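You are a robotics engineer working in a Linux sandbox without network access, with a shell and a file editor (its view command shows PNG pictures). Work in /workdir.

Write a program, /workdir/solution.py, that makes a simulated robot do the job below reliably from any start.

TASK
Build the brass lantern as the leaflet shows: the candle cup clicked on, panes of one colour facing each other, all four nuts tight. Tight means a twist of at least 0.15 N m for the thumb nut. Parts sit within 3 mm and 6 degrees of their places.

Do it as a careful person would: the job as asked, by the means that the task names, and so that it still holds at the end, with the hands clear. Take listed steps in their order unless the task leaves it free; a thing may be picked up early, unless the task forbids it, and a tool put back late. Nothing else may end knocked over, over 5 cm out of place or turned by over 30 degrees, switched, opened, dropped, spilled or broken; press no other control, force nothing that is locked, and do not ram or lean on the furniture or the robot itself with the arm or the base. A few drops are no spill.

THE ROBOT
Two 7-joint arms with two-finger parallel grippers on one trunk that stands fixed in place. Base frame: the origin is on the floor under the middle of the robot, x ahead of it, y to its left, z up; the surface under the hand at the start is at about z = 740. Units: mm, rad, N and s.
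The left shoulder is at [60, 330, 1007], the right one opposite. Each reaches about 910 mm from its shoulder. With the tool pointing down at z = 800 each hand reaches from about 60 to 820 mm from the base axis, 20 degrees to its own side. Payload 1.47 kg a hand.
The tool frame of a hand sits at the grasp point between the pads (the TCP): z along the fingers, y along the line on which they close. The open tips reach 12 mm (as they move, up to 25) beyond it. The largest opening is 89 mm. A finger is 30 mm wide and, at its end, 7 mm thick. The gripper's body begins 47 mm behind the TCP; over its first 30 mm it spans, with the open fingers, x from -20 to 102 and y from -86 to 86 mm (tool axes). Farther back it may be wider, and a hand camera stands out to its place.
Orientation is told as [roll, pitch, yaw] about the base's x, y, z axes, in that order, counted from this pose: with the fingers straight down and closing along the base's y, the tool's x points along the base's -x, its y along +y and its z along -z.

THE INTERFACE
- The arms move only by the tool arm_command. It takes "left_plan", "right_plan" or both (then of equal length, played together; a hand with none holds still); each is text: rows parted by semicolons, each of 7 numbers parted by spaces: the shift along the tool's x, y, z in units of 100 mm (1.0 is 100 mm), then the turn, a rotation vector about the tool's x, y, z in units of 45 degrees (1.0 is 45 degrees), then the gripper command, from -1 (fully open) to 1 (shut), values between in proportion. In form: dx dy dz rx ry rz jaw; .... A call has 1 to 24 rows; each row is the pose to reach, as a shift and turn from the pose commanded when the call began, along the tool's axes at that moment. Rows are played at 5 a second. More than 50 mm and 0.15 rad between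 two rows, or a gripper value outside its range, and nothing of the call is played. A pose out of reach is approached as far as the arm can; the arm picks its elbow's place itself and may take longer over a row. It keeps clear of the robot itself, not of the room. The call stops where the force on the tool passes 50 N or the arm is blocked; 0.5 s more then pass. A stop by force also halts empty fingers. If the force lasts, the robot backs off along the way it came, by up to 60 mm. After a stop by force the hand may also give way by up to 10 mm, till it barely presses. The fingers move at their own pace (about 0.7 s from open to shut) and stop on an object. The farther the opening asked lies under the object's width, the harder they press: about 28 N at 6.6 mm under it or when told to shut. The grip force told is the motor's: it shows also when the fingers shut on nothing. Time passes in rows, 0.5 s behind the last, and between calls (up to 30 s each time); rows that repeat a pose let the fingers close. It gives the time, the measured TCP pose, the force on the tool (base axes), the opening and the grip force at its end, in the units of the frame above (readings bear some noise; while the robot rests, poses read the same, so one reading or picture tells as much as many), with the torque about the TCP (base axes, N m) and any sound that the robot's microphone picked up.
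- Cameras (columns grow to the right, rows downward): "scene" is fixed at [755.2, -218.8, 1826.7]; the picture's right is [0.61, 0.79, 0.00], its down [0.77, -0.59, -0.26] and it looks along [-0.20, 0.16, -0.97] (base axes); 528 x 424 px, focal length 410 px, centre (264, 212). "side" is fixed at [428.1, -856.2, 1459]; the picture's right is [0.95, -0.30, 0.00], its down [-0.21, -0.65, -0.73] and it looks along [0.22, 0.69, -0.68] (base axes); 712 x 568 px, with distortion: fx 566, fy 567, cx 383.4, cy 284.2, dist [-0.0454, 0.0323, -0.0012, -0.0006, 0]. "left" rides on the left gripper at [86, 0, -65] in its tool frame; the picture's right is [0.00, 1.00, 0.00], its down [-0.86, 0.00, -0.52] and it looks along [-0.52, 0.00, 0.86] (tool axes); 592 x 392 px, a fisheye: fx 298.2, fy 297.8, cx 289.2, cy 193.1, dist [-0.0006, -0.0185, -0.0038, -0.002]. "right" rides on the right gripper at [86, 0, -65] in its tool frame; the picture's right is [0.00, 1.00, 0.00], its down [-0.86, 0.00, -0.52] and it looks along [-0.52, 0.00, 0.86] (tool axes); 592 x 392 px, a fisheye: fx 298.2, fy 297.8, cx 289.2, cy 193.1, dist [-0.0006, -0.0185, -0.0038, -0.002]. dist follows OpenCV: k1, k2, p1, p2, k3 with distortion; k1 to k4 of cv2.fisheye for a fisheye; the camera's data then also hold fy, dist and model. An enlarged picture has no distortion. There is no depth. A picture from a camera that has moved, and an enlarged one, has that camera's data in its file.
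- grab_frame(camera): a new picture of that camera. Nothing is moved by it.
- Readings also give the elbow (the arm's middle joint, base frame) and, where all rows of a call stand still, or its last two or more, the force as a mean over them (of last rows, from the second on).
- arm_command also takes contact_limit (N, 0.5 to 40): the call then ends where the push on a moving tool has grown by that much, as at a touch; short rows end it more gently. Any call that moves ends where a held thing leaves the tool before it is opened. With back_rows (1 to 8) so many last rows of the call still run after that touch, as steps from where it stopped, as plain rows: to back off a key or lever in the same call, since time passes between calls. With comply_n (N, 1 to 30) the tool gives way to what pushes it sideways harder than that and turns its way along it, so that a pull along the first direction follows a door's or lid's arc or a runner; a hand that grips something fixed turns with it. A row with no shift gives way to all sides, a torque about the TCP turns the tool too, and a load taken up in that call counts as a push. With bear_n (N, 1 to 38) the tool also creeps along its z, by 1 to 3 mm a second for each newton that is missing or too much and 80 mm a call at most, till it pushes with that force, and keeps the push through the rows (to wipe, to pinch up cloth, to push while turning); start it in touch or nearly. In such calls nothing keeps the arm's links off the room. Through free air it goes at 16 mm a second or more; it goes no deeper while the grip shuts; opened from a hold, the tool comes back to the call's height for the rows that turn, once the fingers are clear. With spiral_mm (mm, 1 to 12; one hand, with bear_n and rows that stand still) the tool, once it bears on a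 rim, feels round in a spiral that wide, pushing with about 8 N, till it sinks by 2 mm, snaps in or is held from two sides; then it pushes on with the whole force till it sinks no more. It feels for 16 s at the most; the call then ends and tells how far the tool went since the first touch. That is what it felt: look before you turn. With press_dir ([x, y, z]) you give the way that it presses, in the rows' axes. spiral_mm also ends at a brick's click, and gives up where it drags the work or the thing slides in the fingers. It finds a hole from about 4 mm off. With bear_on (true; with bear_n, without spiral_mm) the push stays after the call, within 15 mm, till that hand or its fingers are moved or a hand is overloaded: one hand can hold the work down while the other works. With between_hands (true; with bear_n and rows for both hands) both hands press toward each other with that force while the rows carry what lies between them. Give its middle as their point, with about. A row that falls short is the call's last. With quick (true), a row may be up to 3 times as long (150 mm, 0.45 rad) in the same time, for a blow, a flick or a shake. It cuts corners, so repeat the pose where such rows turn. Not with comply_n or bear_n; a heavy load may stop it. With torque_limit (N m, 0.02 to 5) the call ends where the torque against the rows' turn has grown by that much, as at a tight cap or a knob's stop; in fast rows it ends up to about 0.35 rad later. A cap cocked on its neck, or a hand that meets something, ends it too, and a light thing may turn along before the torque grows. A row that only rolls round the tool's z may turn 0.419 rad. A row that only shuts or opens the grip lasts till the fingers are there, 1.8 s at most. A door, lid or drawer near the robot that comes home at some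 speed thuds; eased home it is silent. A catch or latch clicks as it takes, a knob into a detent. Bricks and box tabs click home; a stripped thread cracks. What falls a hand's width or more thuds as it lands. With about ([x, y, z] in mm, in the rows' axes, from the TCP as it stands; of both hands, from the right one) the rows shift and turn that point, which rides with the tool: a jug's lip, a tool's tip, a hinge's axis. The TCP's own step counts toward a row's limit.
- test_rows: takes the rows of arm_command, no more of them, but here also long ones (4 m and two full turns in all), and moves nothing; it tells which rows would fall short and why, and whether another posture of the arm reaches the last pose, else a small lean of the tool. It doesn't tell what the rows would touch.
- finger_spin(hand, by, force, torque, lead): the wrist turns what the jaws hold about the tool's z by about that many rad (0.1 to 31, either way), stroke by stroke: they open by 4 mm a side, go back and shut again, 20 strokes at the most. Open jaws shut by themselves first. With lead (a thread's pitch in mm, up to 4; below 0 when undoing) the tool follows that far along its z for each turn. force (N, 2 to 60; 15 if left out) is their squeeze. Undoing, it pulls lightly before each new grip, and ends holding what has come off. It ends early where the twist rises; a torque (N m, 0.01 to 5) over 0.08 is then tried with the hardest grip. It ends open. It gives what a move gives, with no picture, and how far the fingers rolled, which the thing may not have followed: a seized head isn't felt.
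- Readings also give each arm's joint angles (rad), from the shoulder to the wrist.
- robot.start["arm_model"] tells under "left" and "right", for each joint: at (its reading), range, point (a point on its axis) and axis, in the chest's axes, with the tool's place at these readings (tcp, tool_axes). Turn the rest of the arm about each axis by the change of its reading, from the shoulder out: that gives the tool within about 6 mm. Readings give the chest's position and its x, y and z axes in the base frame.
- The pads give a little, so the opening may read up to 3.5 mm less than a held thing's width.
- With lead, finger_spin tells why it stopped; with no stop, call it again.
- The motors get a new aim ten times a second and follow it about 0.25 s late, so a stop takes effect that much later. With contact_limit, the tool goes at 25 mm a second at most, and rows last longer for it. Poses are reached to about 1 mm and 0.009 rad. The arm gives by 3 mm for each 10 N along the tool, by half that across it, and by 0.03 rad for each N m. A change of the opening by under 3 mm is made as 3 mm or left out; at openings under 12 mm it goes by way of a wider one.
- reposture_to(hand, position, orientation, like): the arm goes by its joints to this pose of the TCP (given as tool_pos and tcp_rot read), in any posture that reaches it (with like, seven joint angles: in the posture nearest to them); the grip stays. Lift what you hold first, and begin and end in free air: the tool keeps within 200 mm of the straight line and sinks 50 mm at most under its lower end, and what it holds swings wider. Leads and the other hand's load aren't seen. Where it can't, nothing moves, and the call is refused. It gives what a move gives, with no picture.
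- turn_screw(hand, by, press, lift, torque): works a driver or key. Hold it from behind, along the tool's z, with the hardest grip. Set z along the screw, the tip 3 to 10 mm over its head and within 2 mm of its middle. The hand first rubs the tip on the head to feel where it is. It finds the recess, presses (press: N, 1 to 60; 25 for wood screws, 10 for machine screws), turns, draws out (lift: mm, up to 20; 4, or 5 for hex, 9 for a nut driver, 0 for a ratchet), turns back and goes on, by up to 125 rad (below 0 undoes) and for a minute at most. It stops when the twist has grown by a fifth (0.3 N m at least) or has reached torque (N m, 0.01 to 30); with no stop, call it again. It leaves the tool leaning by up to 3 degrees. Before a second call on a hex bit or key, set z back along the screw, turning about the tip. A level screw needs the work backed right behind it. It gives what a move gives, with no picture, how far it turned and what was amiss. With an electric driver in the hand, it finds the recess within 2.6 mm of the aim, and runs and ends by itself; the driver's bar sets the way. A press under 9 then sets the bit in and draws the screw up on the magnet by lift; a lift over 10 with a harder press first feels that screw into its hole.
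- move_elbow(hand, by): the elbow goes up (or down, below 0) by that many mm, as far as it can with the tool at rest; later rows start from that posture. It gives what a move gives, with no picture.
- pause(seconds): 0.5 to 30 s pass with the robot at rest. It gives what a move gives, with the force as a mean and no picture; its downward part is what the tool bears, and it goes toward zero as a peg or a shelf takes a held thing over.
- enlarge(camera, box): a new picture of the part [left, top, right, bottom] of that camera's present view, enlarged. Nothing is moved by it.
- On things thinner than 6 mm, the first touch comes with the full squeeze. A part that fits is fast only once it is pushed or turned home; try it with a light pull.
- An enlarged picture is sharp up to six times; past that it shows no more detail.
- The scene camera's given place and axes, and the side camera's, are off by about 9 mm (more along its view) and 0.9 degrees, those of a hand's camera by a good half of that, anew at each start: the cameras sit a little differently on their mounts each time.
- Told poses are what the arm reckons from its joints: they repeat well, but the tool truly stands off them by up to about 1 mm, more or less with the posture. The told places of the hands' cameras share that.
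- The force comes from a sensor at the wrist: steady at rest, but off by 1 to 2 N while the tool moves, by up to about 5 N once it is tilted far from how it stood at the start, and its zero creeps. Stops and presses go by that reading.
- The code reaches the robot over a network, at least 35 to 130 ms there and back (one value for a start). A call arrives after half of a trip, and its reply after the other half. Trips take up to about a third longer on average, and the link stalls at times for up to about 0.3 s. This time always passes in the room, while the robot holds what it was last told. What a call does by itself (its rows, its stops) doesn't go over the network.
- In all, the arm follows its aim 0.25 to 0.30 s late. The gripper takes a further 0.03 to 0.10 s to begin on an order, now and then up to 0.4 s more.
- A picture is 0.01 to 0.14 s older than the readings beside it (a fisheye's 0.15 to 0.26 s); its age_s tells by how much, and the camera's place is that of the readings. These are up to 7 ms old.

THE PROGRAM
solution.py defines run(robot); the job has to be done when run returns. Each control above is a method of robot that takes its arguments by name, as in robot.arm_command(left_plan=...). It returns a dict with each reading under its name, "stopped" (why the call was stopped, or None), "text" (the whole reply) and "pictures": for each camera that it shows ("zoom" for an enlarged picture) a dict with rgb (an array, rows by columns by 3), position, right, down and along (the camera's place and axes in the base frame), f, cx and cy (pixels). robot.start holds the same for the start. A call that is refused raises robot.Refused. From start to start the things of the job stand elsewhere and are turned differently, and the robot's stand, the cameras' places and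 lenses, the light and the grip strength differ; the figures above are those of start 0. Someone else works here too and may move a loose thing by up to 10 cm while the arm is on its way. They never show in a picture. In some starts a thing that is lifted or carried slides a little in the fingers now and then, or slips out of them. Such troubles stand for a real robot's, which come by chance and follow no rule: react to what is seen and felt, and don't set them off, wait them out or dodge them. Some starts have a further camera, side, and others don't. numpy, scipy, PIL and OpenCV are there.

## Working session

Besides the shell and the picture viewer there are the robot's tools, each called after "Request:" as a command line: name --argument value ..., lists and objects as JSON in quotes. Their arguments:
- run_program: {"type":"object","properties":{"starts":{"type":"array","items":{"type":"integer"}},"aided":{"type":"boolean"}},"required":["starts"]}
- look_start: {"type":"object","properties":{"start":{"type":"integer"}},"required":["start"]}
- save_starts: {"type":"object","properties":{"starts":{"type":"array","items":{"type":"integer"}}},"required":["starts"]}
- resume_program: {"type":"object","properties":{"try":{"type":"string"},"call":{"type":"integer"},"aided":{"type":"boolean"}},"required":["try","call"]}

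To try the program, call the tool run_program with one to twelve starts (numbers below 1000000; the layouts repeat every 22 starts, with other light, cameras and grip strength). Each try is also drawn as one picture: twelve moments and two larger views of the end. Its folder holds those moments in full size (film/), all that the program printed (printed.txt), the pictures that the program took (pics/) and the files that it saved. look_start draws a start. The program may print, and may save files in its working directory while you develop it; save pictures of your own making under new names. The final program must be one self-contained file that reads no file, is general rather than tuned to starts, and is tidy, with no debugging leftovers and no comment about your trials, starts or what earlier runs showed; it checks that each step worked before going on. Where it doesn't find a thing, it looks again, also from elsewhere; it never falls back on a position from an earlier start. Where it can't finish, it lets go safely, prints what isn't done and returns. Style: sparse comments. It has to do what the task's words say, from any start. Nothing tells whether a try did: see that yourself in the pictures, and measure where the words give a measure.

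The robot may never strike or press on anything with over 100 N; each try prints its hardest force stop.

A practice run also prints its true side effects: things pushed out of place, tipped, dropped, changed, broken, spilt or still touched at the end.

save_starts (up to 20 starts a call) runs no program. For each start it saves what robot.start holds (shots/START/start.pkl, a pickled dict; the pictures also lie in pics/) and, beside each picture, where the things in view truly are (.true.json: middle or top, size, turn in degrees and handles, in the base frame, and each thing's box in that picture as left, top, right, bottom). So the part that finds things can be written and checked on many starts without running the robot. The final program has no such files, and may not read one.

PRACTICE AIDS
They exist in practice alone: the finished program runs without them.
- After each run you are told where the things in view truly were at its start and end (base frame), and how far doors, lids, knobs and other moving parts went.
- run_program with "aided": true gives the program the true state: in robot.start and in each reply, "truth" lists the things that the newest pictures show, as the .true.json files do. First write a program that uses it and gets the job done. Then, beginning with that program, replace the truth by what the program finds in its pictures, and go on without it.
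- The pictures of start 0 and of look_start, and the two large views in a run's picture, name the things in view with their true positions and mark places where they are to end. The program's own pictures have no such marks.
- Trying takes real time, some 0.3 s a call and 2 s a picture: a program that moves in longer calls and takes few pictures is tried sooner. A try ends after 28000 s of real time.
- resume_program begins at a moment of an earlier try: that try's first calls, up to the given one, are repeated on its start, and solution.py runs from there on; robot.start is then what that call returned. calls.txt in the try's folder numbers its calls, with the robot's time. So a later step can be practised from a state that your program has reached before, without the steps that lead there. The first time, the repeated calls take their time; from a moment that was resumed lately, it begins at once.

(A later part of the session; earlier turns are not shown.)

```bash
cd /workdir; cat src/f_find.py src/g_plan.py
```

```text
# ---------------------------------------------------------------- finding things

# How each kind can rest: (tilt, the turn about the vertical after which it looks the same), in degrees.
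RESTS = {
    "foot": [(0, 90)], "lantern": [(0, 360)], "roof": [(0, 90)],
    "cup": [(0, 0), (180, 0), (90, 360)], "candle": [(0, 0), (90, 360)], "post": [(0, 90), (90, 180)],
    "panel": [(0, 180), (90, 180)], "pane": [(0, 180), (90, 180)], "nut": [(0, 0), (90, 360), (143.6, 360)],
}
ROUND, SHEETS, TRAYS = ("cup", "candle", "nut"), ("panel", "pane"), ("board", "rack")
WORK_AREA = np.array([(440, -720), (900, 580)], float)


class Part:
    def __init__(self, kind, colour, pose=np.eye(4), shape=None):
        self.kind, self.colour, self.pose, self.shape = kind, colour, pose, shape or SHAPES[kind]
        self.score, self.seat = 0.0, None

    def at(self, pose):
        return Part(self.kind, self.colour, pose, self.shape)

    @property
    def middle(self):
        return apply(self.pose, self.shape.middle)

    @property
    def corners(self):
        return apply(self.pose, self.shape.corners)

    @property
    def gripped(self):
        """The pose once the fingers have shut: a sheet that leans in its slot straightens."""
        return upright(self.pose, 7) if self.kind in SHEETS and self.pose[2, 2] > 0.985 else self.pose

    def distance(self, points):
        return self.shape.distance(apply(inv(self.pose), points))

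    def fit(self, views, others, spread, pivot=None):
        """A fit to the views; spread is along and about the pivot's axes, upright ones if none is given."""
        if pivot is None:
            pivot = frame(self.middle) @ turn(Z, heading(self.pose[:3, 0]))
        spread = np.array(spread, float)
        if self.kind in ROUND:
            spread[3:][abs(self.pose[:3, 2] @ pivot[:3, :3]) > 0.9] = 0
        hiding = [(part.shape, part.pose) for part in others if part is not self]
        return Fit(self.shape, self.pose, views, hiding, spread, pivot)


def resting(part, tilt, yaw):
    """The pose that has the part's middle over the origin and its lowest point at height 0."""
    T = turn(Z, yaw * DEG) @ turn(X, tilt * DEG) @ shift(*-part.shape.middle)
    return shift(z=-apply(T, part.shape.corners)[:, 2].min()) @ T


def rests(part):
    if part.kind in TRAYS:
        return [resting(part, 0, yaw) for yaw in range(-20, 21, 2)]
    step = min(400 / part.shape.radius, 24)
    return [resting(part, tilt, yaw) for tilt, period in RESTS[part.kind] for yaw in np.arange(0, period or 1, step)]


def table_colour(views):
    grid = np.mgrid[500:820:8, -600:500:8, TABLE:TABLE + 1].reshape(3, -1).T
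    pixels = [view.project(grid) for view in views]
    seen = np.vstack([lookup(view.image(0), p[view.inside(p)]) for view, p in zip(views, pixels)])
    seen = seen[np.argsort((seen[:, 0] + 8) / (seen[:, 1] + 8))]
    return np.median(seen[len(seen) // 20:len(seen) // 3], 0)


def colours(rgb, table):
    """Which pixels have which colour, judged against the table's own."""
    r, g, b = np.moveaxis(np.log((rgb + 8) / (table + 8)), -1, 0)
    warm, red = r - b, r - g
    return {
        "brass": (warm > 1.08) & (red < 0.27 + 0.22 * warm) & (red > 0.12 + 0.17 * warm),
        "orange": (warm > 0.8) & (red > 0.3 + 0.21 * warm) & (r > -0.05),
        "dark": (warm > 0.5) & (red > 0.2 + 0.27 * warm) & (r < -0.1),
        "white": (warm > 0.25) & (warm < 0.68) & (red < 0.08 + 0.5 * warm) & (r > 0.1),
        "blue": (warm < 0.55) & (red > 0.09 + 0.5 * warm),
        "wood": (warm > 0.68) & (warm < 1.08) & (red < 0.2 + 0.3 * warm),
        "table": (abs(warm) < 0.17) & (abs(red - 0.5 * warm) < 0.07),
    }


class Survey:
    """For each point of a grid over the table, the share of the views that show each colour there."""
    STEP, RISE = 3, 6

    def __init__(self, views, area):
        self.views = views
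        (x0, y0), (x1, y1) = area
        self.grid = np.moveaxis(np.mgrid[x0:x1:self.STEP, y0:y1:self.STEP], 0, -1)
        self.layers, self.labels = {}, []
        for view in views:
            masks = colours(view.image(0), view.table)
            self.names = list(masks)
            label = np.select(list(masks.values()), range(2, len(masks) + 2), 1).astype(np.uint8)
            label[~view.inside(np.moveaxis(np.indices(label.shape)[::-1], 0, -1))] = 0
            for _, _, corners in view.fingers[0][0].solids:
                outline = cv2.convexHull(view.project(apply(view.tool, corners)).astype(np.int32))
                cv2.fillConvexPoly(label, outline, 0)
            self.labels.append(label)

    def level(self, z):
        return max(round((z - TABLE - 2) / self.RISE), 0)

    def share(self, colour, level):
        if level not in self.layers:
            points = np.dstack([self.grid, np.full(self.grid.shape[:2], TABLE + 2 + level * self.RISE)])
            seen = np.array([cv2.remap(label, view.project(points).astype(np.float32), None, cv2.INTER_NEAREST)
                             for view, label in zip(self.views, self.labels)])
            count = np.float32(0.7) + (seen > 0).sum(0, np.float32)
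            self.layers[level] = {name: (seen == i + 2).sum(0, np.float32) / count for i, name in enumerate(self.names)}
        return self.layers[level][colour]

    def covered(self, parts, margin):
        """The cells of the grid that lie under or near the parts."""
        mask = np.zeros(self.grid.shape[:2], np.uint8)
        for part in parts:
            mask |= self.cells(part.corners)
        return cv2.distanceTransform(1 - mask, cv2.DIST_L2, 5) <= margin / self.STEP

    def table_outline(self):
        """The corners of the table, as far as the views show it."""
        top = cv2.morphologyEx((self.share("table", 0) > 0.5).astype(np.uint8), cv2.MORPH_OPEN, np.ones((5, 5), np.uint8))
        return cv2.convexHull(self.grid[top > 0].astype(np.float32))[:, 0]

    def cells(self, outline):
        mask = np.zeros(self.grid.shape[:2], np.uint8)
        cells = np.round((outline[:, :2] - self.grid[0, 0]) / self.STEP).astype(np.int32)
        return cv2.fillConvexPoly(mask, cv2.convexHull(cells[:, ::-1].copy()), 1)

    def table_top(self, outline, parts):
        """Places on the table, and how far each is from its edge and from things that are no part of the job."""
        top = (self.share("table", 0) > 0.3) | self.covered(parts, 30)
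        top = cv2.morphologyEx(top.astype(np.uint8), cv2.MORPH_CLOSE, np.ones((9, 9), np.uint8))
        margins = cv2.distanceTransform(np.pad(top * self.cells(outline), 1), cv2.DIST_L2, 5)[1:-1:2, 1:-1:2] * self.STEP
        places = self.grid[::2, ::2][margins > 0]
        return np.c_[places, np.full(len(places), TABLE)], margins[margins > 0]

    def match(self, shape, shares, pose):
        """How well the colour fills the part's outline, and stops there, at each place of the grid."""
        points = apply(pose, shape.points[np.linspace(0, len(shape.points) - 1, 61).astype(int)])
        outward = points - apply(pose, shape.middle)
        total = 0
        for weight, probes in ((1, points - 2.5 * unit(outward)), (-0.7, points + 7 * unit(outward * [1, 1, 0]))):
            for probe in probes:
                cells = -np.round(probe[:2] / self.STEP).astype(int)
                total = total + weight * np.roll(shares(self.level(probe[2])), cells, (0, 1))
        return total / len(points)

    def find(self, sample, count, known, outline):
        """Up to so many parts like the sample that are not among the known ones, the surest first."""
        poses = [shift(z=TABLE if sample.kind in TRAYS else TABLE + 5) @ pose for pose in rests(sample)]
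        free = ~self.covered([part for part in known if part.colour == sample.colour], 5)
        shares = lru_cache(lambda level: self.share(sample.colour, level) * free)
        matches = np.array([self.match(sample.shape, shares, pose) for pose in poses])
        best = matches.max(0) * free * self.cells(outline) * np.where(self.grid[..., 0] < 810, 1, 0.3)
        found = []
        for _ in range(count + 8):
            cell = np.unravel_index(best.argmax(), best.shape)
            if best[cell] < 0.06 or sum(part.score > 0.38 + 0.5 * best[cell] for part in found) >= count:
                break
            near = norm(self.grid - self.grid[cell], axis=2)
            scores, places = matches[:, near < 10], self.grid[near < 10]
            guesses = [sample.at(shift(*places[scores[i].argmax()]) @ poses[i])
                       for i in np.argsort(-scores.max(1))[:12 if sample.kind in ROUND else 4]]
            part = self.confirm(guesses, known + found)
            if part:
                part.score += 0.5 * best[cell]
                found.append(part)
                best[self.covered([part], 6)] = 0
            best[near < 18] = 0
        return sorted(found, key=lambda part: -part.score)[:count]

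    def showing(self, point, within=np.inf):
        """The nearest views that have the point in them."""
        views = [view for view in self.views if view.inside(view.project(point), 15) and norm(view.eye - point) < within]
        return sorted(views, key=lambda view: norm(view.eye - point))[:5]

    def confirm(self, guesses, known):
        guesses = [guess for guess in guesses if not any(overlap(guess, part) for part in known)]
        if not guesses:
            return None
        part = likeliest(guesses, self.showing(guesses[0].middle), known, (2.5, 1.5, 1))
        return part if part.score > 0.25 and not any(overlap(part, other) for other in known) else None


def ground(points, known):
    """The height of the table, or of the board or rack on it, under each point."""
    level = np.array(points) * [1, 1, 0] + [0, 0, TABLE + 4]
    height = np.full(len(level), TABLE)
    for tray in known:
        if tray.kind in TRAYS:
            size = tray.shape.corners.max(0)[:2]
            height[(abs(apply(inv(tray.pose), level)[:, :2]) < size).all(1)] = BOARD
    return height


def likeliest(guesses, views, known, reaches):
    """Sets each guess on the ground and fits it; one that lies across an edge may lean."""
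    fits = []
    for guess in guesses:
        heights = ground(guess.corners, known) if guess.kind not in TRAYS else np.array([TABLE])
        guess.pose = shift(z=heights.mean() - guess.corners[:, 2].min()) @ guess.pose
        across = np.ptp(heights) > 0
        lean = 220 / guess.shape.radius if across else 2.5 if guess.kind in SHEETS else 1
        turned = min(200 / guess.shape.radius, 8)
        fits.append(guess.fit(views, known, (3, 3, 3 if across else 1, lean, lean, turned)).search(reaches[0], 400))
    parts = []
    for fit in sorted(fits, key=lambda fit: -fit.score)[:4]:
        part = guesses[0].at(fit.refine(reaches).pose)
        sunk = (ground(part.corners, known) - part.corners[:, 2]).max() if part.kind not in TRAYS else 0
        part.score = fit.score - 0.03 * max(abs(sunk) - 2.5, 0)
        parts.append(part)
    return max(parts, key=lambda part: part.score)


def overlap(a, b):
    if norm(a.middle - b.middle) > a.shape.radius + b.shape.radius or (a.kind in TRAYS) != (b.kind in TRAYS):
        return False
    points = a.middle + 0.7 * (apply(a.pose, a.shape.points[::5]) - a.middle)
    return (b.distance(points) < 1).mean() > 0.15


STOCK = [("board", "wood", 1), ("rack", "wood", 1), ("foot", "brass", 1), ("roof", "brass", 1), ("post", "dark", 4),
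         ("candle", "white", 1), ("pane", "blue", 2), ("pane", "orange", 2), ("cup", "brass", 1),
         ("panel", "brass", 4), ("nut", "brass", 4)]


# ---------------------------------------------------------------- planning

# Where a part can be gripped: its height there, its width, the turn between closing directions,
# how far the fingertips may reach past that place, and a cost.
HOLDS = {
    "cup": [(19, 27, 15, (7, 4), 0)],
    "candle": [(48, 21, 15, (12, 7), 0)],
    "post": [(96, 18, 90, (14, 7), 0)],
    "panel": [(29, 3, 180, (5,), 0)],
    "pane": [(62, 3, 180, (10,), 0)],
    "roof": [(58, 24, 15, (9,), 0)],
    "nut": [(18, 24.8, 15, (9, 6, 3), 0)],
}
Grasp = namedtuple("Grasp", "pose width opening")


@lru_cache(maxsize=None)
def grasps(kind):
    """Tool poses in the part's own frame, with their costs."""
    found, costs = [], []
    for height, width, step, reaches, cost in HOLDS[kind]:
        for around, pitch, (rank, reach), aside, room in product(
                range(0, 360, step), (*range(-160, 161, 10), -5, 5), enumerate(reaches), (0, 7, -7), (16, 8)):
            if abs(pitch) > 20 and kind == "roof" or aside and abs(pitch) < 30:
                continue
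            pose = tool_pose((0, 0, height), around * DEG) @ turn(Y, pitch * DEG) @ shift(aside, 0, reach - tip_depth(width))
            found.append(Grasp(pose, width, max(width + room, 13)))
            costs.append(cost + 0.08 * rank + 0.015 * abs(aside) + 0.25 * (room < 10))
    return found, np.array([grasp.pose for grasp in found]), np.array(costs)


def alike(kind, pose):
    """The poses in which the part is just as well placed."""
    step = 15 if kind in ROUND else 180 if kind in SHEETS else 90
    return [pose @ turn(Z, angle * DEG) for angle in range(0, 360, step)]


def clearance(shape, pose, parts):
    """Roughly the gap between a shape and the parts; the ground may come a little nearer."""
    points = apply(pose, shape.hull)
    gap = points[:, 2].min() - TABLE + 2
    for part in parts:
        near = points[norm(points - part.middle, axis=1) < part.shape.radius + 30]
        if len(near) and near[:, 2].min() < part.corners[:, 2].max() + 60:
            theirs = apply(inv(pose) @ part.pose, part.shape.hull)
            gap = min(gap, min(part.distance(near).min(), shape.distance(theirs).min()) + 2 * (part.kind in TRAYS))
    return gap


def plan(hand, part, targets, rises, parts, allowed=None, whim=0.0):
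    """The easiest (cost, grasp, target) that takes the part to one of the targets, or None.

    rises: the heights over the target at which the hand has to be able to hold it.
    whim: a random cost, so that a new try goes another way."""
    held = hand.load is part
    found, poses, costs = ([hand.grasp], hand.grasp.pose[None], np.zeros(1)) if held else grasps(part.kind)
    picks = part.gripped @ poses
    if not held:
        costs = costs + np.maximum.reduce([hand.strain(T) for T in (picks, picks @ shift(z=-HOVER), shift(z=LIFT) @ picks)])
        costs[abs(picks[:, 2, 1]) > 0.45] = np.inf
    if allowed:
        costs[~allowed(poses)] = np.inf
    index = np.flatnonzero(np.isfinite(costs))
    places = np.array(targets)[:, None] @ poses[index]
    totals = costs[index] + np.maximum.reduce([hand.strain(shift(z=rise) @ places) for rise in (0, *rises)])
    totals += whim * RANDOM.random(totals.shape)
    totals[abs(places[..., 2, 1]) > 0.2] = np.inf
    others = [other for other in parts if other is not part]

    @lru_cache(maxsize=None)
    def room_to_pick(i):
        shape = gripper_shape(found[i].opening)
        if apply(picks[i], shape.corners)[:, 2].min() < TABLE + 1:
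            return 0
        return min(clearance(shape, picks[i] @ shift(z=-back), parts) for back in (0, 25))

    @lru_cache(maxsize=None)
    def hidden(i):
        eye = (picks[i] @ shift(z=-HOVER) @ LENS)[:3, 3]
        points = apply(part.pose, part.shape.points[::len(part.shape.points) // 40])
        return np.any([other.shape.hides(*(apply(inv(other.pose), p) for p in (eye, points))) for other in others
                       if norm(other.middle - part.middle) < 200] + [np.zeros(len(points))], 0).mean()

    best, checks = None, 0
    for flat in np.argsort(totals, axis=None):
        k, j = np.unravel_index(flat, totals.shape)
        if not totals[k, j] < (best[0] if best else np.inf) or checks > 400:
            break
        room = 10 if held else room_to_pick(index[j])
        if room >= 2.5:
            checks += 1
            shape = gripper_shape(found[index[j]].opening)
            room = min(room, clearance(shape, places[k, j], others))
            if room >= 2.5:
                room = min(room, clearance(shape, shift(z=25) @ places[k, j], others))
            cost = totals[k, j] + 0.1 * max(5 - room, 0) + 1.5 * max(hidden(index[j]) - 0.3, 0) * (not held)
            if room >= 2.5 and (not best or cost < best[0]):
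                best = cost, found[index[j]], targets[k]
    return best


def viewpoint(at, swing, raised, distance=320):
    """The tool pose whose camera looks at a place on the table."""
    T = tool_pose((0, 0, 0), swing * DEG) @ turn(Y, raised * DEG)
    camera = T @ LENS
    return frame(np.array([*at[:2], TABLE]) - distance * camera[:3, 2] - camera[:3, 3], T[:3, :3])


def lookouts(hand, foot):
    """Tool poses on the hand's own side from which its camera sees the lantern and what is held over it."""
    scene = apply(foot, [(x, y, z) for x, y in 1.3 * RODS for z in (0, 230)])
    found = []
    for around, roll, aside, up in product(range(70, 121, 10), range(-90, 91, 15), (-25, 0, 25), (0, 12)):
        back = rot(Z * hand.side * around * DEG) @ rot(-Y * 36 * DEG)
        camera = frame(foot[:3, 3] + 130 * Z + 420 * back[:, 0], back @ np.array([Y, -Z, -X]).T)
        T = camera @ turn(Z, roll * DEG) @ turn(Y, aside * DEG) @ turn(X, -up * DEG) @ inv(LENS)
        view = hand.outlook(T)
        pixels = view.project(scene)
        if view.inside(pixels, 5).all() and pixels[:, 1].max() < 280 and norm((T - foot)[:2, 3]) > 260:
            found.append(T)
    return np.array(found)


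HOVER, LIFT = 55, 35
VIEWPOINTS = {
    "right": [((640, -300), -100, 10), ((660, -480), -20, 22), ((690, -330), 0, 35), ((640, -380), 90, 10),
              ((660, -140), 30, 28), ((650, -30), -60, 15)],
    "left": [((640, 280), 100, 10), ((660, 380), 10, 22), ((690, 250), 0, 35), ((640, 280), -90, 10),
             ((660, 60), -30, 28)],
}
```

```bash
cd /workdir; sed -n 1,300p src/h_job.py
```

```text
# ---------------------------------------------------------------- the job

# The height over the table of each part's underside where it meets the lantern, and where it ends.
HEIGHTS = {
    "cup": (33, FLOOR_Z), "candle": (51, 36), "post": (ROD_TOP_Z, FLOOR_Z), "panel": (POST_TOP_Z, FLOOR_Z),
    "pane": (POST_TOP_Z, FLOOR_Z + 36), "roof": (ROD_TOP_Z, POST_TOP_Z), "nut": (ROD_TOP_Z, ROOF_TOP_Z),
}
OVER_RODS = ROD_TOP_Z + 14
SIDES = [turn(Z, k * np.pi / 2) @ shift(y=50) for k in range(4)]
STEPS = ([("cup", "brass", np.eye(4)), ("candle", "white", np.eye(4))]
         + [("post", "dark", shift(*rod)) for rod in RODS]
         + [("panel", "brass", side) for side in SIDES]
         + [("pane", colour, side) for colour, side in zip(("blue", "orange") * 2, SIDES)]
         + [("roof", "brass", np.eye(4))]
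         + [("nut", "brass", shift(*rod)) for rod in RODS])
NUDGES = [(0, 0), (0, 0), (1.8, 0), (-1.8, 0), (0, 1.8), (0, -1.8)]
PITCH, TWIST = 1.0, 0.3


class Builder:
    def __init__(self, robot):
        self.robot, self.readings = robot, dict(robot.start)
        self.hands = [Hand(robot, name, self.readings) for name in ("left", "right")]
        self.parts, self.tries, self.misses = [], 0, 0
        self.outline = self.places = self.margins = self.site = None

    def loose(self, kind, colour=None):
        return [part for part in self.parts
                if part.kind == kind and part.seat is None and colour in (None, part.colour)]

    @property
    def foot(self):
        return self.loose("foot")[0]

    @property
    def built(self):
        return [part for part in self.parts if part.seat is not None]

    @property
    def carrier(self):
        return next((hand for hand in self.hands if hand.load), None)

    def other(self, hand):
        return self.hands[hand is self.hands[0]]

    def besides(self, *parts):
        return [part for part in self.parts if part not in parts]

    # ------------------------------------------------------------ moving about

    def room(self, hand, T):
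        others = self.besides(hand.load)
        gap = clearance(gripper_shape(round(max(hand.width, hand.opening))), T, others)
        return min(gap, clearance(hand.load.shape, T @ hand.in_hand, others)) if hand.load else gap

    def lifted(self, hand, T, level):
        """The pose raised till nothing of the hand or its load is under the level."""
        points = [apply(T, gripper_shape(round(hand.opening)).corners)]
        if hand.load:
            points.append(apply(T @ hand.in_hand, hand.load.shape.corners))
        return hand.within_reach(shift(z=max(level - np.vstack(points)[:, 2].min(), 0)) @ T)

    def on_own_side(self, hand, T):
        beyond = (self.foot.pose[1, 3] - apply(T, [(0, 0, 0), (0, 0, -247)])[:, 1]) * hand.side
        return beyond.max() < 90

    def park(self, hand):
        if hand.role != "parked":
            self.travel(hand, tool_pose((350, 440 * hand.side, 1020), 0.5 * hand.side), "parked")

    def travel(self, hand, goal, role="working"):
        """Up, across and down, clear of all that is known. Only one hand works over the table at a time."""
        other = self.other(hand)
        if role == "working" and not (other.role == "watching" and self.on_own_side(hand, goal)):
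            self.park(other)
        hand.role = role
        if hand.twisted:
            self.check(hand, hand.move(self.lifted(hand, hand.aim, 1010)))
            hand.untwist()
        routes = []
        for level in range(800 if self.parts else 920, 1000, 20):
            up, over = self.lifted(hand, hand.aim, level), self.lifted(hand, goal, level)
            gaps = []
            for a, b, enough in ((up, over, 14), (hand.aim, up, 1), (over, goal, 1)):
                rooms = (self.room(hand, T) - enough for T in hand.path([b], 25, 0.25, a))
                gaps.append(next((room for room in rooms if room < 0), 0) if not any(gaps[:1]) else -99)
            routes.append((gaps[0] == 0, sum(gaps), -level if gaps[0] == 0 else level, up, over))
            if not any(gaps):
                break
        up, over = max(routes, key=lambda route: route[:3])[3:]
        goals = [T for T, end in ((up, hand.aim), (over, goal)) if norm(T - end) > 1] + [goal]
        self.check(hand, hand.move(*goals, still=2))

    def check(self, hand, stopped=None):
        part = hand.load
        if part:
            part.pose = hand.pose @ hand.in_hand
            if hand.opening < hand.grasp.width - 1.6:
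                hand.load = None
                raise Mishap(f"the {part.kind} slipped out of the fingers", part)
        if stopped:
            raise Mishap(f"the {hand.name} hand was stopped: {stopped}")

    def feel(self, hand, goal, slow=(0,), force=4):
        """A straight move that ends at a touch; it goes slowly round the given distances from its end.

        Tells how far short of the goal the touch was."""
        way = goal[:3, 3] - hand.aim[:3, 3]
        left, poses = norm(way), []
        while left > 0 or not poses:
            ahead = min([left - mark - 5 for mark in slow if left > mark - 4] + [40])
            left = max(left - max(ahead, 2.5), 0)
            poses.append(frame(goal[:3, 3] - unit(way) * left, goal[:3, :3]))
        stopped = hand.play(poses[:24], contact_limit=force)
        self.check(hand)
        return (goal[:3, 3] - hand.pose[:3, 3]) @ unit(way) if stopped else 0.0

    def withdraw(self, hand):
        """Straight up, till the hand and its load are clear of the lantern and of what else is near."""
        near = [part.corners[:, 2].max() for part in self.besides(hand.load)
                if norm((part.middle - hand.aim[:3, 3])[:2]) < part.shape.radius + 20]
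        goal = self.lifted(hand, hand.aim, max(near + [BOARD + 20]) + 14)
        if norm(goal - hand.aim) > 1:
            self.check(hand, hand.move(goal, stride=20 if hand.load else 30, still=2))

    # ------------------------------------------------------------ looking

    def look_from(self, hand, T):
        for _ in range(10):
            T = hand.within_reach(T)
            if not self.parts or self.room(hand, T) > 25:
                break
            T = shift(z=20) @ T
        self.travel(hand, T)
        return hand.picture()

    def tour(self, hand, turned=0):
        return [self.look_from(hand, viewpoint(at, swing + turned, raised)) for at, swing, raised in VIEWPOINTS[hand.name]]

    def look_round(self, point):
        hand = self.carrier or min(self.hands, key=lambda hand: norm(point - hand.shoulder) - 80 * (hand.role == "working"))
        hand.width = hand.width if hand.load else WIDEST
        bearing = hand.bearing(frame(point)) / DEG
        return [self.look_from(hand, viewpoint(point, bearing + swing, raised, 270))
                for swing, raised in ((-100, 5), (-35, 15), (35, 15), (100, 5))]

    def missing(self):
        counts = [(kind, colour, count - sum((part.kind, part.colour) == (kind, colour) for part in self.parts))
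                  for kind, colour, count in STOCK]
        return [(Part(kind, colour), count) for kind, colour, count in counts if count > 0]

    def take_stock(self):
        views = []
        for hand in self.hands:
            own = self.tour(hand)
            hand.mount = calibrate(own)
            for view in own:
                view.pose = view.told @ hand.mount
            hand.table = table_colour(own)
            for view in own:
                view.table = hand.table
            views += own
        survey = Survey(views, WORK_AREA)
        self.outline = survey.table_outline()
        self.register(survey)
        self.places, self.margins = survey.table_top(self.outline, self.parts)
        self.search(views)

    def register(self, survey):
        """Forgets the loose parts that the survey doesn't show in their places, and finds the missing ones."""
        held = self.carrier and self.carrier.load
        for part in self.besides(held, *self.built):
            views = survey.showing(part.middle, 420)
            if len(views) < 2 or part.kind in TRAYS:
                continue
            if part.kind == "foot":
                self.find_lantern(survey)
            elif not self.refit(part, views, (2.5, 1.5, 1), 0.3):
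                self.parts.remove(part)
        for sample, count in self.missing():
            self.parts += survey.find(sample, count, self.parts, self.outline)

    def search(self, views):
        """Looks over the whole table again, from other places, while parts are missing."""
        for turned in (25, -25):
            if self.missing() and not self.carrier:
                views = views[-11:] + [view for hand in self.hands for view in self.tour(hand, turned)]
                self.register(Survey(views, WORK_AREA))

    def refit(self, part, views, reaches, least):
        guesses = [part.at(part.pose)]
        if part.kind == "nut":
            guesses += [part.at(frame(part.middle) @ pose) for pose in rests(part)]
        seen = likeliest(guesses, views, self.besides(part), reaches)
        if seen.score > least:
            part.pose = seen.pose
        return seen.score > least

    def sight(self, hand, part):
        """Brings a loose part's pose up to date from a close picture."""
        if not self.refit(part, [hand.picture(part.corners, 22)], (2, 1.3, 0.8, 0.5), 0.33):
            raise Mishap(f"the {part.kind} is not where it was", part)

    @property
    def lantern(self):
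        shape = merged([(self.foot.shape, np.eye(4))] + [(part.shape, part.seat) for part in self.built])
        return Part("lantern", "brass", upright(self.foot.pose, 100), shape)

    def lantern_in(self, views):
        """The foot's pose as the views show it, with all that is on it."""
        fit = self.lantern.fit(views, self.besides(self.foot, *self.built), (2.5, 2.5, 1.2, 0.3, 0.3, 1.5))
        if fit.search(2).refine().score < 0.3:
            raise Mishap("the lantern is not where it was", self.foot)
        return fit.pose

    def sight_lantern(self, *views):
        self.foot.pose = self.lantern_in(views)
        for part in self.built:
            part.pose = self.foot.pose @ part.seat

    def find_lantern(self, survey):
        try:
            self.sight_lantern(*survey.showing(self.foot.middle))
        except Mishap:
            for found in survey.find(self.lantern, 1, self.besides(self.foot, *self.built), self.outline):
                turned = heading(found.pose[:3, 0]) - heading(self.foot.pose[:3, 0])
                self.foot.pose = found.pose @ turn(Z, wrap(turned, np.pi / 2) - turned)
                self.sight_lantern(*survey.showing(self.foot.middle))

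    def tied(self, view):
        """The view, shifted so that it shows the lantern where another view did."""
        view.pose = self.foot.pose @ inv(self.lantern_in([view])) @ view.pose
        return view

    def sight_load(self, views, hand):
        """Measures how the part lies in the fingers."""
        part, tool = hand.load, views[0].tool
        part.pose = tool @ hand.in_hand
        for spread in ((1.5, 0.15, 3, 0.3, 1.5, 0.4), (5, 0.2, 8, 0.5, 6, 0.6)):
            fit = part.fit(views, self.built, spread, tool @ shift(z=12)).search(spread[0]).search(1.5).refine()
            if fit.score > 0.4:
                break
        if fit.score < 0.2:
            raise Mishap(f"the {part.kind} is not seen in the fingers")
        part.pose, hand.grasp = fit.pose, hand.grasp._replace(pose=inv(fit.pose) @ tool)

    def second_view(self, hand, points):
        """The other hand's view of the lantern, from across the first hand's line of sight."""
        other = self.other(hand)
        poses = lookouts(other, self.foot.pose)
        along = abs(unit(((poses @ LENS)[:, :3, 3] - self.foot.middle) * [1, 1, 0]) @ hand.aim[:3, 0])
        away = norm(poses[:, :3, 3] - other.aim[:3, 3], axis=1)
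        best = (other.strain(poses) + 2 * np.maximum(along - 0.75, 0) + np.minimum(away, 30) / 200).argmin()
        if away[best] > 20:
            self.travel(other, poses[best], "watching")
        view = other.picture(points)
        view.fingers.append((gripper_shape(round(hand.opening)), hand.pose))
        return view

    # ------------------------------------------------------------ picking and placing

    def easiest(self, part, targets, rises, allowed=None):
        """The (hand, grasp, target) that takes the part to one of the targets most easily, or None."""
        hands = [self.carrier] if self.carrier else self.hands
        ways = [(hand, plan(hand, part, targets, rises, self.parts, allowed, 0.15 * (self.tries > 1))) for hand in hands]
        ways = [(way[0] + 0.1 * (hand.role != "working"), hand, *way[1:]) for hand, way in ways if way]
        return min(ways, key=lambda way: way[0])[1:] if ways else None

    def take(self, part, choose):
        """Grips the part by the grasp that choose gives; tells the hand and the part's target."""
        hand, grasp, target = choose()
        if hand.load:
            return hand, target
        for _ in range(3):
            hand.width = grasp.opening
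            self.travel(hand, part.gripped @ grasp.pose @ shift(z=-HOVER))
            self.sight(hand, part)
            goal = part.gripped @ grasp.pose
            change = inv(hand.aim) @ goal @ shift(z=-HOVER)
            if (norm(change[:3, 3]) < 12 and norm(rotvec(change)) < 0.17
                    and clearance(gripper_shape(grasp.opening), goal, self.parts) > 1.5):
                break
            hand, grasp, target = choose()
        else:
            raise Mishap(f"the {part.kind}'s pose is unclear", part)
        self.check(hand, hand.move(goal @ shift(z=-40)))
        if self.feel(hand, goal, (0, 20)) > 4:
            hand.move(goal @ shift(z=-HOVER))
            raise Mishap(f"the fingers met something beside the {part.kind}", part)
        if abs(hand.grip(0) - grasp.width) > 1.8:
            hand.grip(grasp.opening)
            hand.move(goal @ shift(z=-HOVER))
            raise Mishap(f"the fingers missed the {part.kind}", part)
        hand.load, hand.grasp = part, grasp._replace(width=hand.opening)
        return hand, target

    def lift(self, hand):
        if hand.load.corners[:, 2].min() < BOARD + LIFT - 10:
            self.check(hand, hand.move(shift(z=LIFT) @ hand.aim, stride=15, still=0))
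```

```bash
cd /workdir; sed -n 300,600p src/h_job.py
```

```text
    def let_go(self, hand):
        self.check(hand)
        hand.load = None
        hand.grip(hand.grasp.opening)
        self.withdraw(hand)

    def free_room(self, part, heights):
        """How far each place on the table is from the other parts that stand higher than it."""
        points = np.vstack([apply(other.pose, other.shape.hull) for other in self.besides(part)])
        room = np.zeros(len(heights))
        for height in np.unique(heights):
            tree = cKDTree(points[points[:, 2] > height + 5, :2])
            room[heights == height] = tree.query(self.places[heights == height, :2])[0]
        return room

    def spots(self, part, hands):
        """A few free, flat places from which one of the hands can take the part."""
        heights = ground(self.places, self.parts)
        size = part.shape.radius + 10
        flat = np.all([ground(self.places + step, self.parts) == heights for step in polygon(size, 0, 8)], 0)
        track = np.linspace(self.foot.pose[:2, 3], self.site, 8)
        room = np.minimum(self.free_room(part, heights), cKDTree(track).query(self.places[:, :2])[0] - 95)
        far = np.min([norm((self.places - hand.shoulder)[:, :2], axis=1) for hand in hands], 0)
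        cost = (2 * np.maximum(abs(far - 590) - 50, 0) + norm(self.places - part.middle, axis=1) / 4
                + 3 * np.maximum(size + 50 - room, 0) + 5 * np.maximum(size + 35 - self.margins, 0))
        cost[~flat | (room < size) | (self.margins < size) | (far > 690)] = np.inf
        found = []
        while len(found) < 5 and np.isfinite(cost.min()):
            found.append(np.r_[self.places[cost.argmin(), :2], heights[cost.argmin()]])
            cost[norm((self.places - found[-1])[:, :2], axis=1) < 40] = np.inf
        return found

    def set_aside(self, part, hands):
        """Sets the part down for one of the hands: upright if that can be done, else lying ready for it."""
        def choose():
            spots = self.spots(part, hands)
            for tilt, spot in product((0, 90), spots):
                bearing = min(self.hands, key=lambda hand: norm(spot - hand.shoulder)).bearing(frame(spot)) / DEG
                yaws = bearing + np.array((-15, 0, 15, 165, 180, 195)) if tilt else range(0, 360, 15)
                targets = [frame(spot) @ resting(part, tilt, yaw) @ turn(Z, roll)
                           for yaw in yaws for roll in ((0, np.pi) if tilt else (0,))]
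                way = self.easiest(part, targets, (25,))
                if way:
                    return way
            raise NoWay(f"the {part.kind} can't be gripped", part)

        hand, target = self.take(part, choose)
        self.lift(hand)
        self.travel(hand, shift(z=25) @ target @ hand.grasp.pose)
        self.sight_load([hand.picture(part.corners, 25)], hand)
        self.check(hand, hand.move(shift(z=12) @ target @ hand.grasp.pose))
        self.feel(hand, shift(z=-4) @ target @ hand.grasp.pose, (4,), 3)
        self.let_go(hand)

    # ------------------------------------------------------------ building

    def secure_nuts(self):
        """Stands up the nuts that lie on the board, where they could roll off."""
        if self.carrier:
            self.set_aside(self.carrier.load, self.hands)
        passed = []
        for _ in range(8):
            nuts = [nut for nut in self.loose("nut")
                    if nut.pose[2, 2] < 0.95 and nut not in passed and ground(nut.corners, self.parts).max() > TABLE]
            if not nuts:
                return
            nut = min(nuts, key=lambda nut: nut.middle[0])
            try:
                self.set_aside(nut, self.hands)
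            except NoWay:
                passed.append(nut)

    def choose_site(self):
        """The place for the foot that both arms reach best."""
        far = np.max([norm((self.places - hand.shoulder)[:, :2], axis=1) for hand in self.hands], 0)
        room = self.free_room(self.foot, self.places[:, 2]) * (ground(self.places, self.parts) == TABLE)
        cost = far + 10 * np.maximum(82 - self.margins, 0) + 12 * np.maximum(110 - room, 0)
        self.site = self.places[cost.argmin(), :2]

    def fetch_foot(self):
        """Slides the foot to its site by a rod."""
        foot = self.foot
        for _ in range(4):
            way = np.r_[self.site - foot.pose[:2, 3], 0]
            if norm(way) < 15:
                return
            rod = max(RODS, key=lambda rod: foot.pose[:3, :2] @ rod @ way)
            lead = foot.pose[:3, :2] @ rod
            angle = wrap(heading(lead) - heading(way))
            swung = 2 * np.arctan(np.tan(angle / 2) * np.exp(-norm(way) / 200)) - angle
            pull = frame(way + rot(Z * swung) @ lead - lead)
            options = []
            for hand, quarter, pitch in product(self.hands, range(4), (0, 10, 20, 30)):
                grasp = tool_pose((*rod, 124), quarter * np.pi / 2) @ turn(Y, pitch * DEG) @ shift(z=-12)
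                T = foot.pose @ grasp
                cost = sum(hand.strain(P) for P in (T, T @ shift(z=-80), pull @ T)) + 0.1 * (hand.role != "working")
                options.append((cost, hand, grasp))
            _, hand, grasp = min(options, key=lambda option: option[0])
            hand.width = 30
            self.travel(hand, foot.pose @ grasp @ shift(z=-75))
            self.sight_lantern(hand.picture(foot.corners))
            self.check(hand, hand.move(foot.pose @ grasp @ shift(z=-55)))
            if self.feel(hand, foot.pose @ grasp, ()) > 4 or not 5 < hand.grip(0) < 9:
                raise Mishap("the fingers missed the rod", foot)
            stopped = hand.move(shift(z=1) @ pull @ hand.aim, stride=14)
            hand.grip(30)
            pivot = hand.pose @ inv(grasp) @ shift(*rod, 124)
            self.check(hand, hand.move(hand.aim @ shift(z=-75), still=2))
            view = hand.picture()
            guesses = [foot.at(shift(*pivot[:2, 3], TABLE) @ turn(Z, heading(foot.pose[:3, 0]) + extra * DEG) @ shift(*-rod))
                       for extra in range(-50, 51, 4)]
            foot.pose = likeliest(guesses, [view], self.besides(foot), (3, 2, 1)).pose
            self.sight_lantern(view)
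            self.check(hand, stopped)

    def height_over(self, part, seat):
        """How far over the seat the part is; infinite if it isn't in line with it."""
        offset = inv(self.foot.pose @ seat) @ part.pose
        return offset[2, 3] if norm(offset[:2, 3]) < 3 and offset[2, 2] > 0.99 else np.inf

    def aim_at(self, hand, seat, entry):
        """Holds the load over its seat, and measures both."""
        part = hand.load
        self.travel(hand, self.foot.pose @ shift(z=OVER_RODS - seat[2, 3]) @ seat @ hand.grasp.pose)
        points = np.vstack([part.corners, self.foot.corners])
        own, second = hand.picture(points, 12), self.second_view(hand, points)
        if part.kind == "roof":
            # The roof hides the lantern from its own hand, so it is the roof that ties the views together.
            self.sight_load([own], hand)
            seen = part.fit([second], self.built, (2, 2, 2, 0.3, 0.3, 0.3)).search(2).refine().pose
            second.pose = part.pose @ inv(seen) @ second.pose
            self.sight_lantern(own, second)
        else:
            self.sight_lantern(own)
            self.sight_load([own, self.tied(second)], hand)
        if entry < POST_TOP_Z:
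            goal = self.foot.pose @ shift(z=entry + 14 - seat[2, 3]) @ seat @ hand.grasp.pose
            self.check(hand, hand.move(shift(z=hand.aim[2, 3] - goal[2, 3]) @ goal, still=0))
            self.check(hand, hand.move(goal, contact_limit=4, still=2))
            self.sight_lantern(hand.picture(self.foot.corners[self.foot.corners[:, 2] < TABLE + 40], 12))
        nudge = np.r_[NUDGES[self.misses % len(NUDGES)], 0] @ hand.aim[:3, :3].T * [1, 1, 0]
        over = frame(nudge) @ self.foot.pose @ shift(z=entry + 7 - seat[2, 3]) @ seat
        self.check(hand, hand.move(over @ hand.grasp.pose, stride=20))
        return frame((over - part.pose)[:3, 3] * [1, 1, 0]) @ hand.aim

    def lower(self, hand, over, height, depth):
        """Lowers the load from that height to its seat, which is depth under the mouth; tells how far short it stays."""
        goal = shift(z=-height) @ over
        for _ in range(3):
            short = 4 + self.feel(hand, shift(z=4) @ goal, (depth - 4,), 12)
            if not 6 < short < depth - 12:
                break
        return short if short > 6 else self.feel(hand, shift(z=-5) @ goal, (0, 8), 5) - 5

    def click_on(self, hand):
        for force in (30, 38):
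            hand.play([shift(z=-2 * k) @ hand.aim for k in range(1, 16)], contact_limit=force)
            if "snap" in self.readings["text"] or self.feel(hand, shift(z=7) @ hand.aim, (0, 5), 3) > 2:
                return
        raise Mishap("the cup didn't click on")

    def screw_down(self, hand, seat):
        lowest = (self.foot.pose @ seat)[2, 3] + 34
        hand.load, hand.width = None, hand.grasp.opening
        for _ in range(7):
            if hand.aim[2, 3] < lowest and hand.opening > hand.grasp.width + 4:
                self.check(hand, hand.move(shift(z=lowest + 2 - hand.aim[2, 3]) @ hand.aim))
            if "twist" in (hand.act("finger_spin", by=16, lead=PITCH, torque=TWIST)["stopped"] or ""):
                return True
        return False

    def confirm(self, hand, part, seat):
        """Finds the part on its way into the seat by looking; tells how far over the seat it is."""
        points = np.vstack([part.corners, self.foot.corners])
        views = [] if part.kind == "roof" else [hand.picture(points, 12)]
        views = [self.tied(view) for view in views + [self.second_view(hand, points)]]
        entry, height = HEIGHTS[part.kind]
        fits = [part.at(self.foot.pose @ shift(z=rise) @ seat).fit(views, self.besides(part), (0.5, 0.5, 1.5, 0.3, 0.3, 1))
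                for rise in np.arange(0, entry - height + 1, 5)]
        best = fits[0].search(1, 200).refine()
        if best.score < 0.45:
            best = max([best] + [fit.search(1, 200).refine() for fit in fits[1:]], key=lambda fit: fit.score)
        if best.score < 0.25:
            raise Mishap(f"the {part.kind} is not in its place", part)
        part.pose = best.pose
        return self.height_over(part, seat)

    def fit_on(self, kind, colour, place):
        entry, height = HEIGHTS[kind]
        seats, depth = alike(kind, shift(z=height) @ place), entry - height
        if not self.loose(kind, colour):
            self.search([])
        if not self.loose(kind, colour):
            raise Mishap(f"no {kind} is to be found")
        part = self.carrier.load if self.carrier else min(self.loose(kind, colour), key=lambda part: (
            self.height_over(part, seats[0]), min(norm(part.middle - hand.shoulder) for hand in self.hands)))

        def choose():
            way = self.easiest(part, [self.foot.pose @ seat for seat in seats], (OVER_RODS - height,),
                               from_above if kind == "nut" else None)
            if not way:
                raise NoWay(f"the {kind} can't be taken to its place", part)
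            return way[0], way[1], inv(self.foot.pose) @ way[2]

        for _ in range(3):
            try:
                hand, seat = self.take(part, choose)
                break
            except NoWay:
                top = self.foot.pose @ place @ tool_pose((0, 0, OVER_RODS + 2 * part.shape.middle[2] + 10), 0)
                hands = sorted(self.hands, key=lambda hand: -hand.posture(top)[0])
                self.set_aside(part, hands if hands[1].posture(top)[0] > 15 else hands[:1])
        else:
            hand, seat = self.take(part, choose)

        over, rise = hand.aim, self.height_over(part, seat)
        if rise > depth - 4:
            self.lift(hand)
            over, rise = self.aim_at(hand, seat, entry), depth + 7
        if self.lower(hand, over, rise, depth) > depth - 4:
            self.misses += 1
            raise Mishap(f"the {kind} didn't go in")
        if kind == "cup":
            self.click_on(hand)
        fast = kind != "nut" or self.screw_down(hand, seat)
        self.let_go(hand)
        part.pose = self.foot.pose @ seat
        if self.confirm(hand, part, seat) > 2 or not fast:
            raise Mishap(f"the {kind} is not home")
        part.seat, part.pose = seat, self.foot.pose @ seat

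    def recover(self, mishap):
        for hand in self.hands:
            if hand.role == "working":
                if not hand.load and hand.width == 0:
                    hand.grip(hand.grasp.opening if hand.grasp else 30)
                self.withdraw(hand)
        if mishap.part:
            views = self.look_round(mishap.part.middle)
            self.register(Survey(views, WORK_AREA))
            self.search(views)

    def persist(self, step, *arguments):
        """Does the step, and tries again after each mishap."""
        trouble, self.misses = None, 0
        for self.tries in range(10):
            try:
                if trouble:
                    self.recover(trouble)
                return step(*arguments)
            except Mishap as mishap:
                trouble = mishap
        raise trouble

    def build(self):
        self.take_stock()
        if not self.loose("foot"):
            raise Mishap("the foot is not to be found")
        self.choose_site()
        self.persist(self.secure_nuts)
        self.persist(self.fetch_foot)
        for step in STEPS:
            self.persist(self.fit_on, *step)


def from_above(poses):
    return (poses[:, 2, 2] < -0.998) & (poses[:, 2, 3] > 33) & (abs(poses[:, :2, 3]).max(1) < 2.5)
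```

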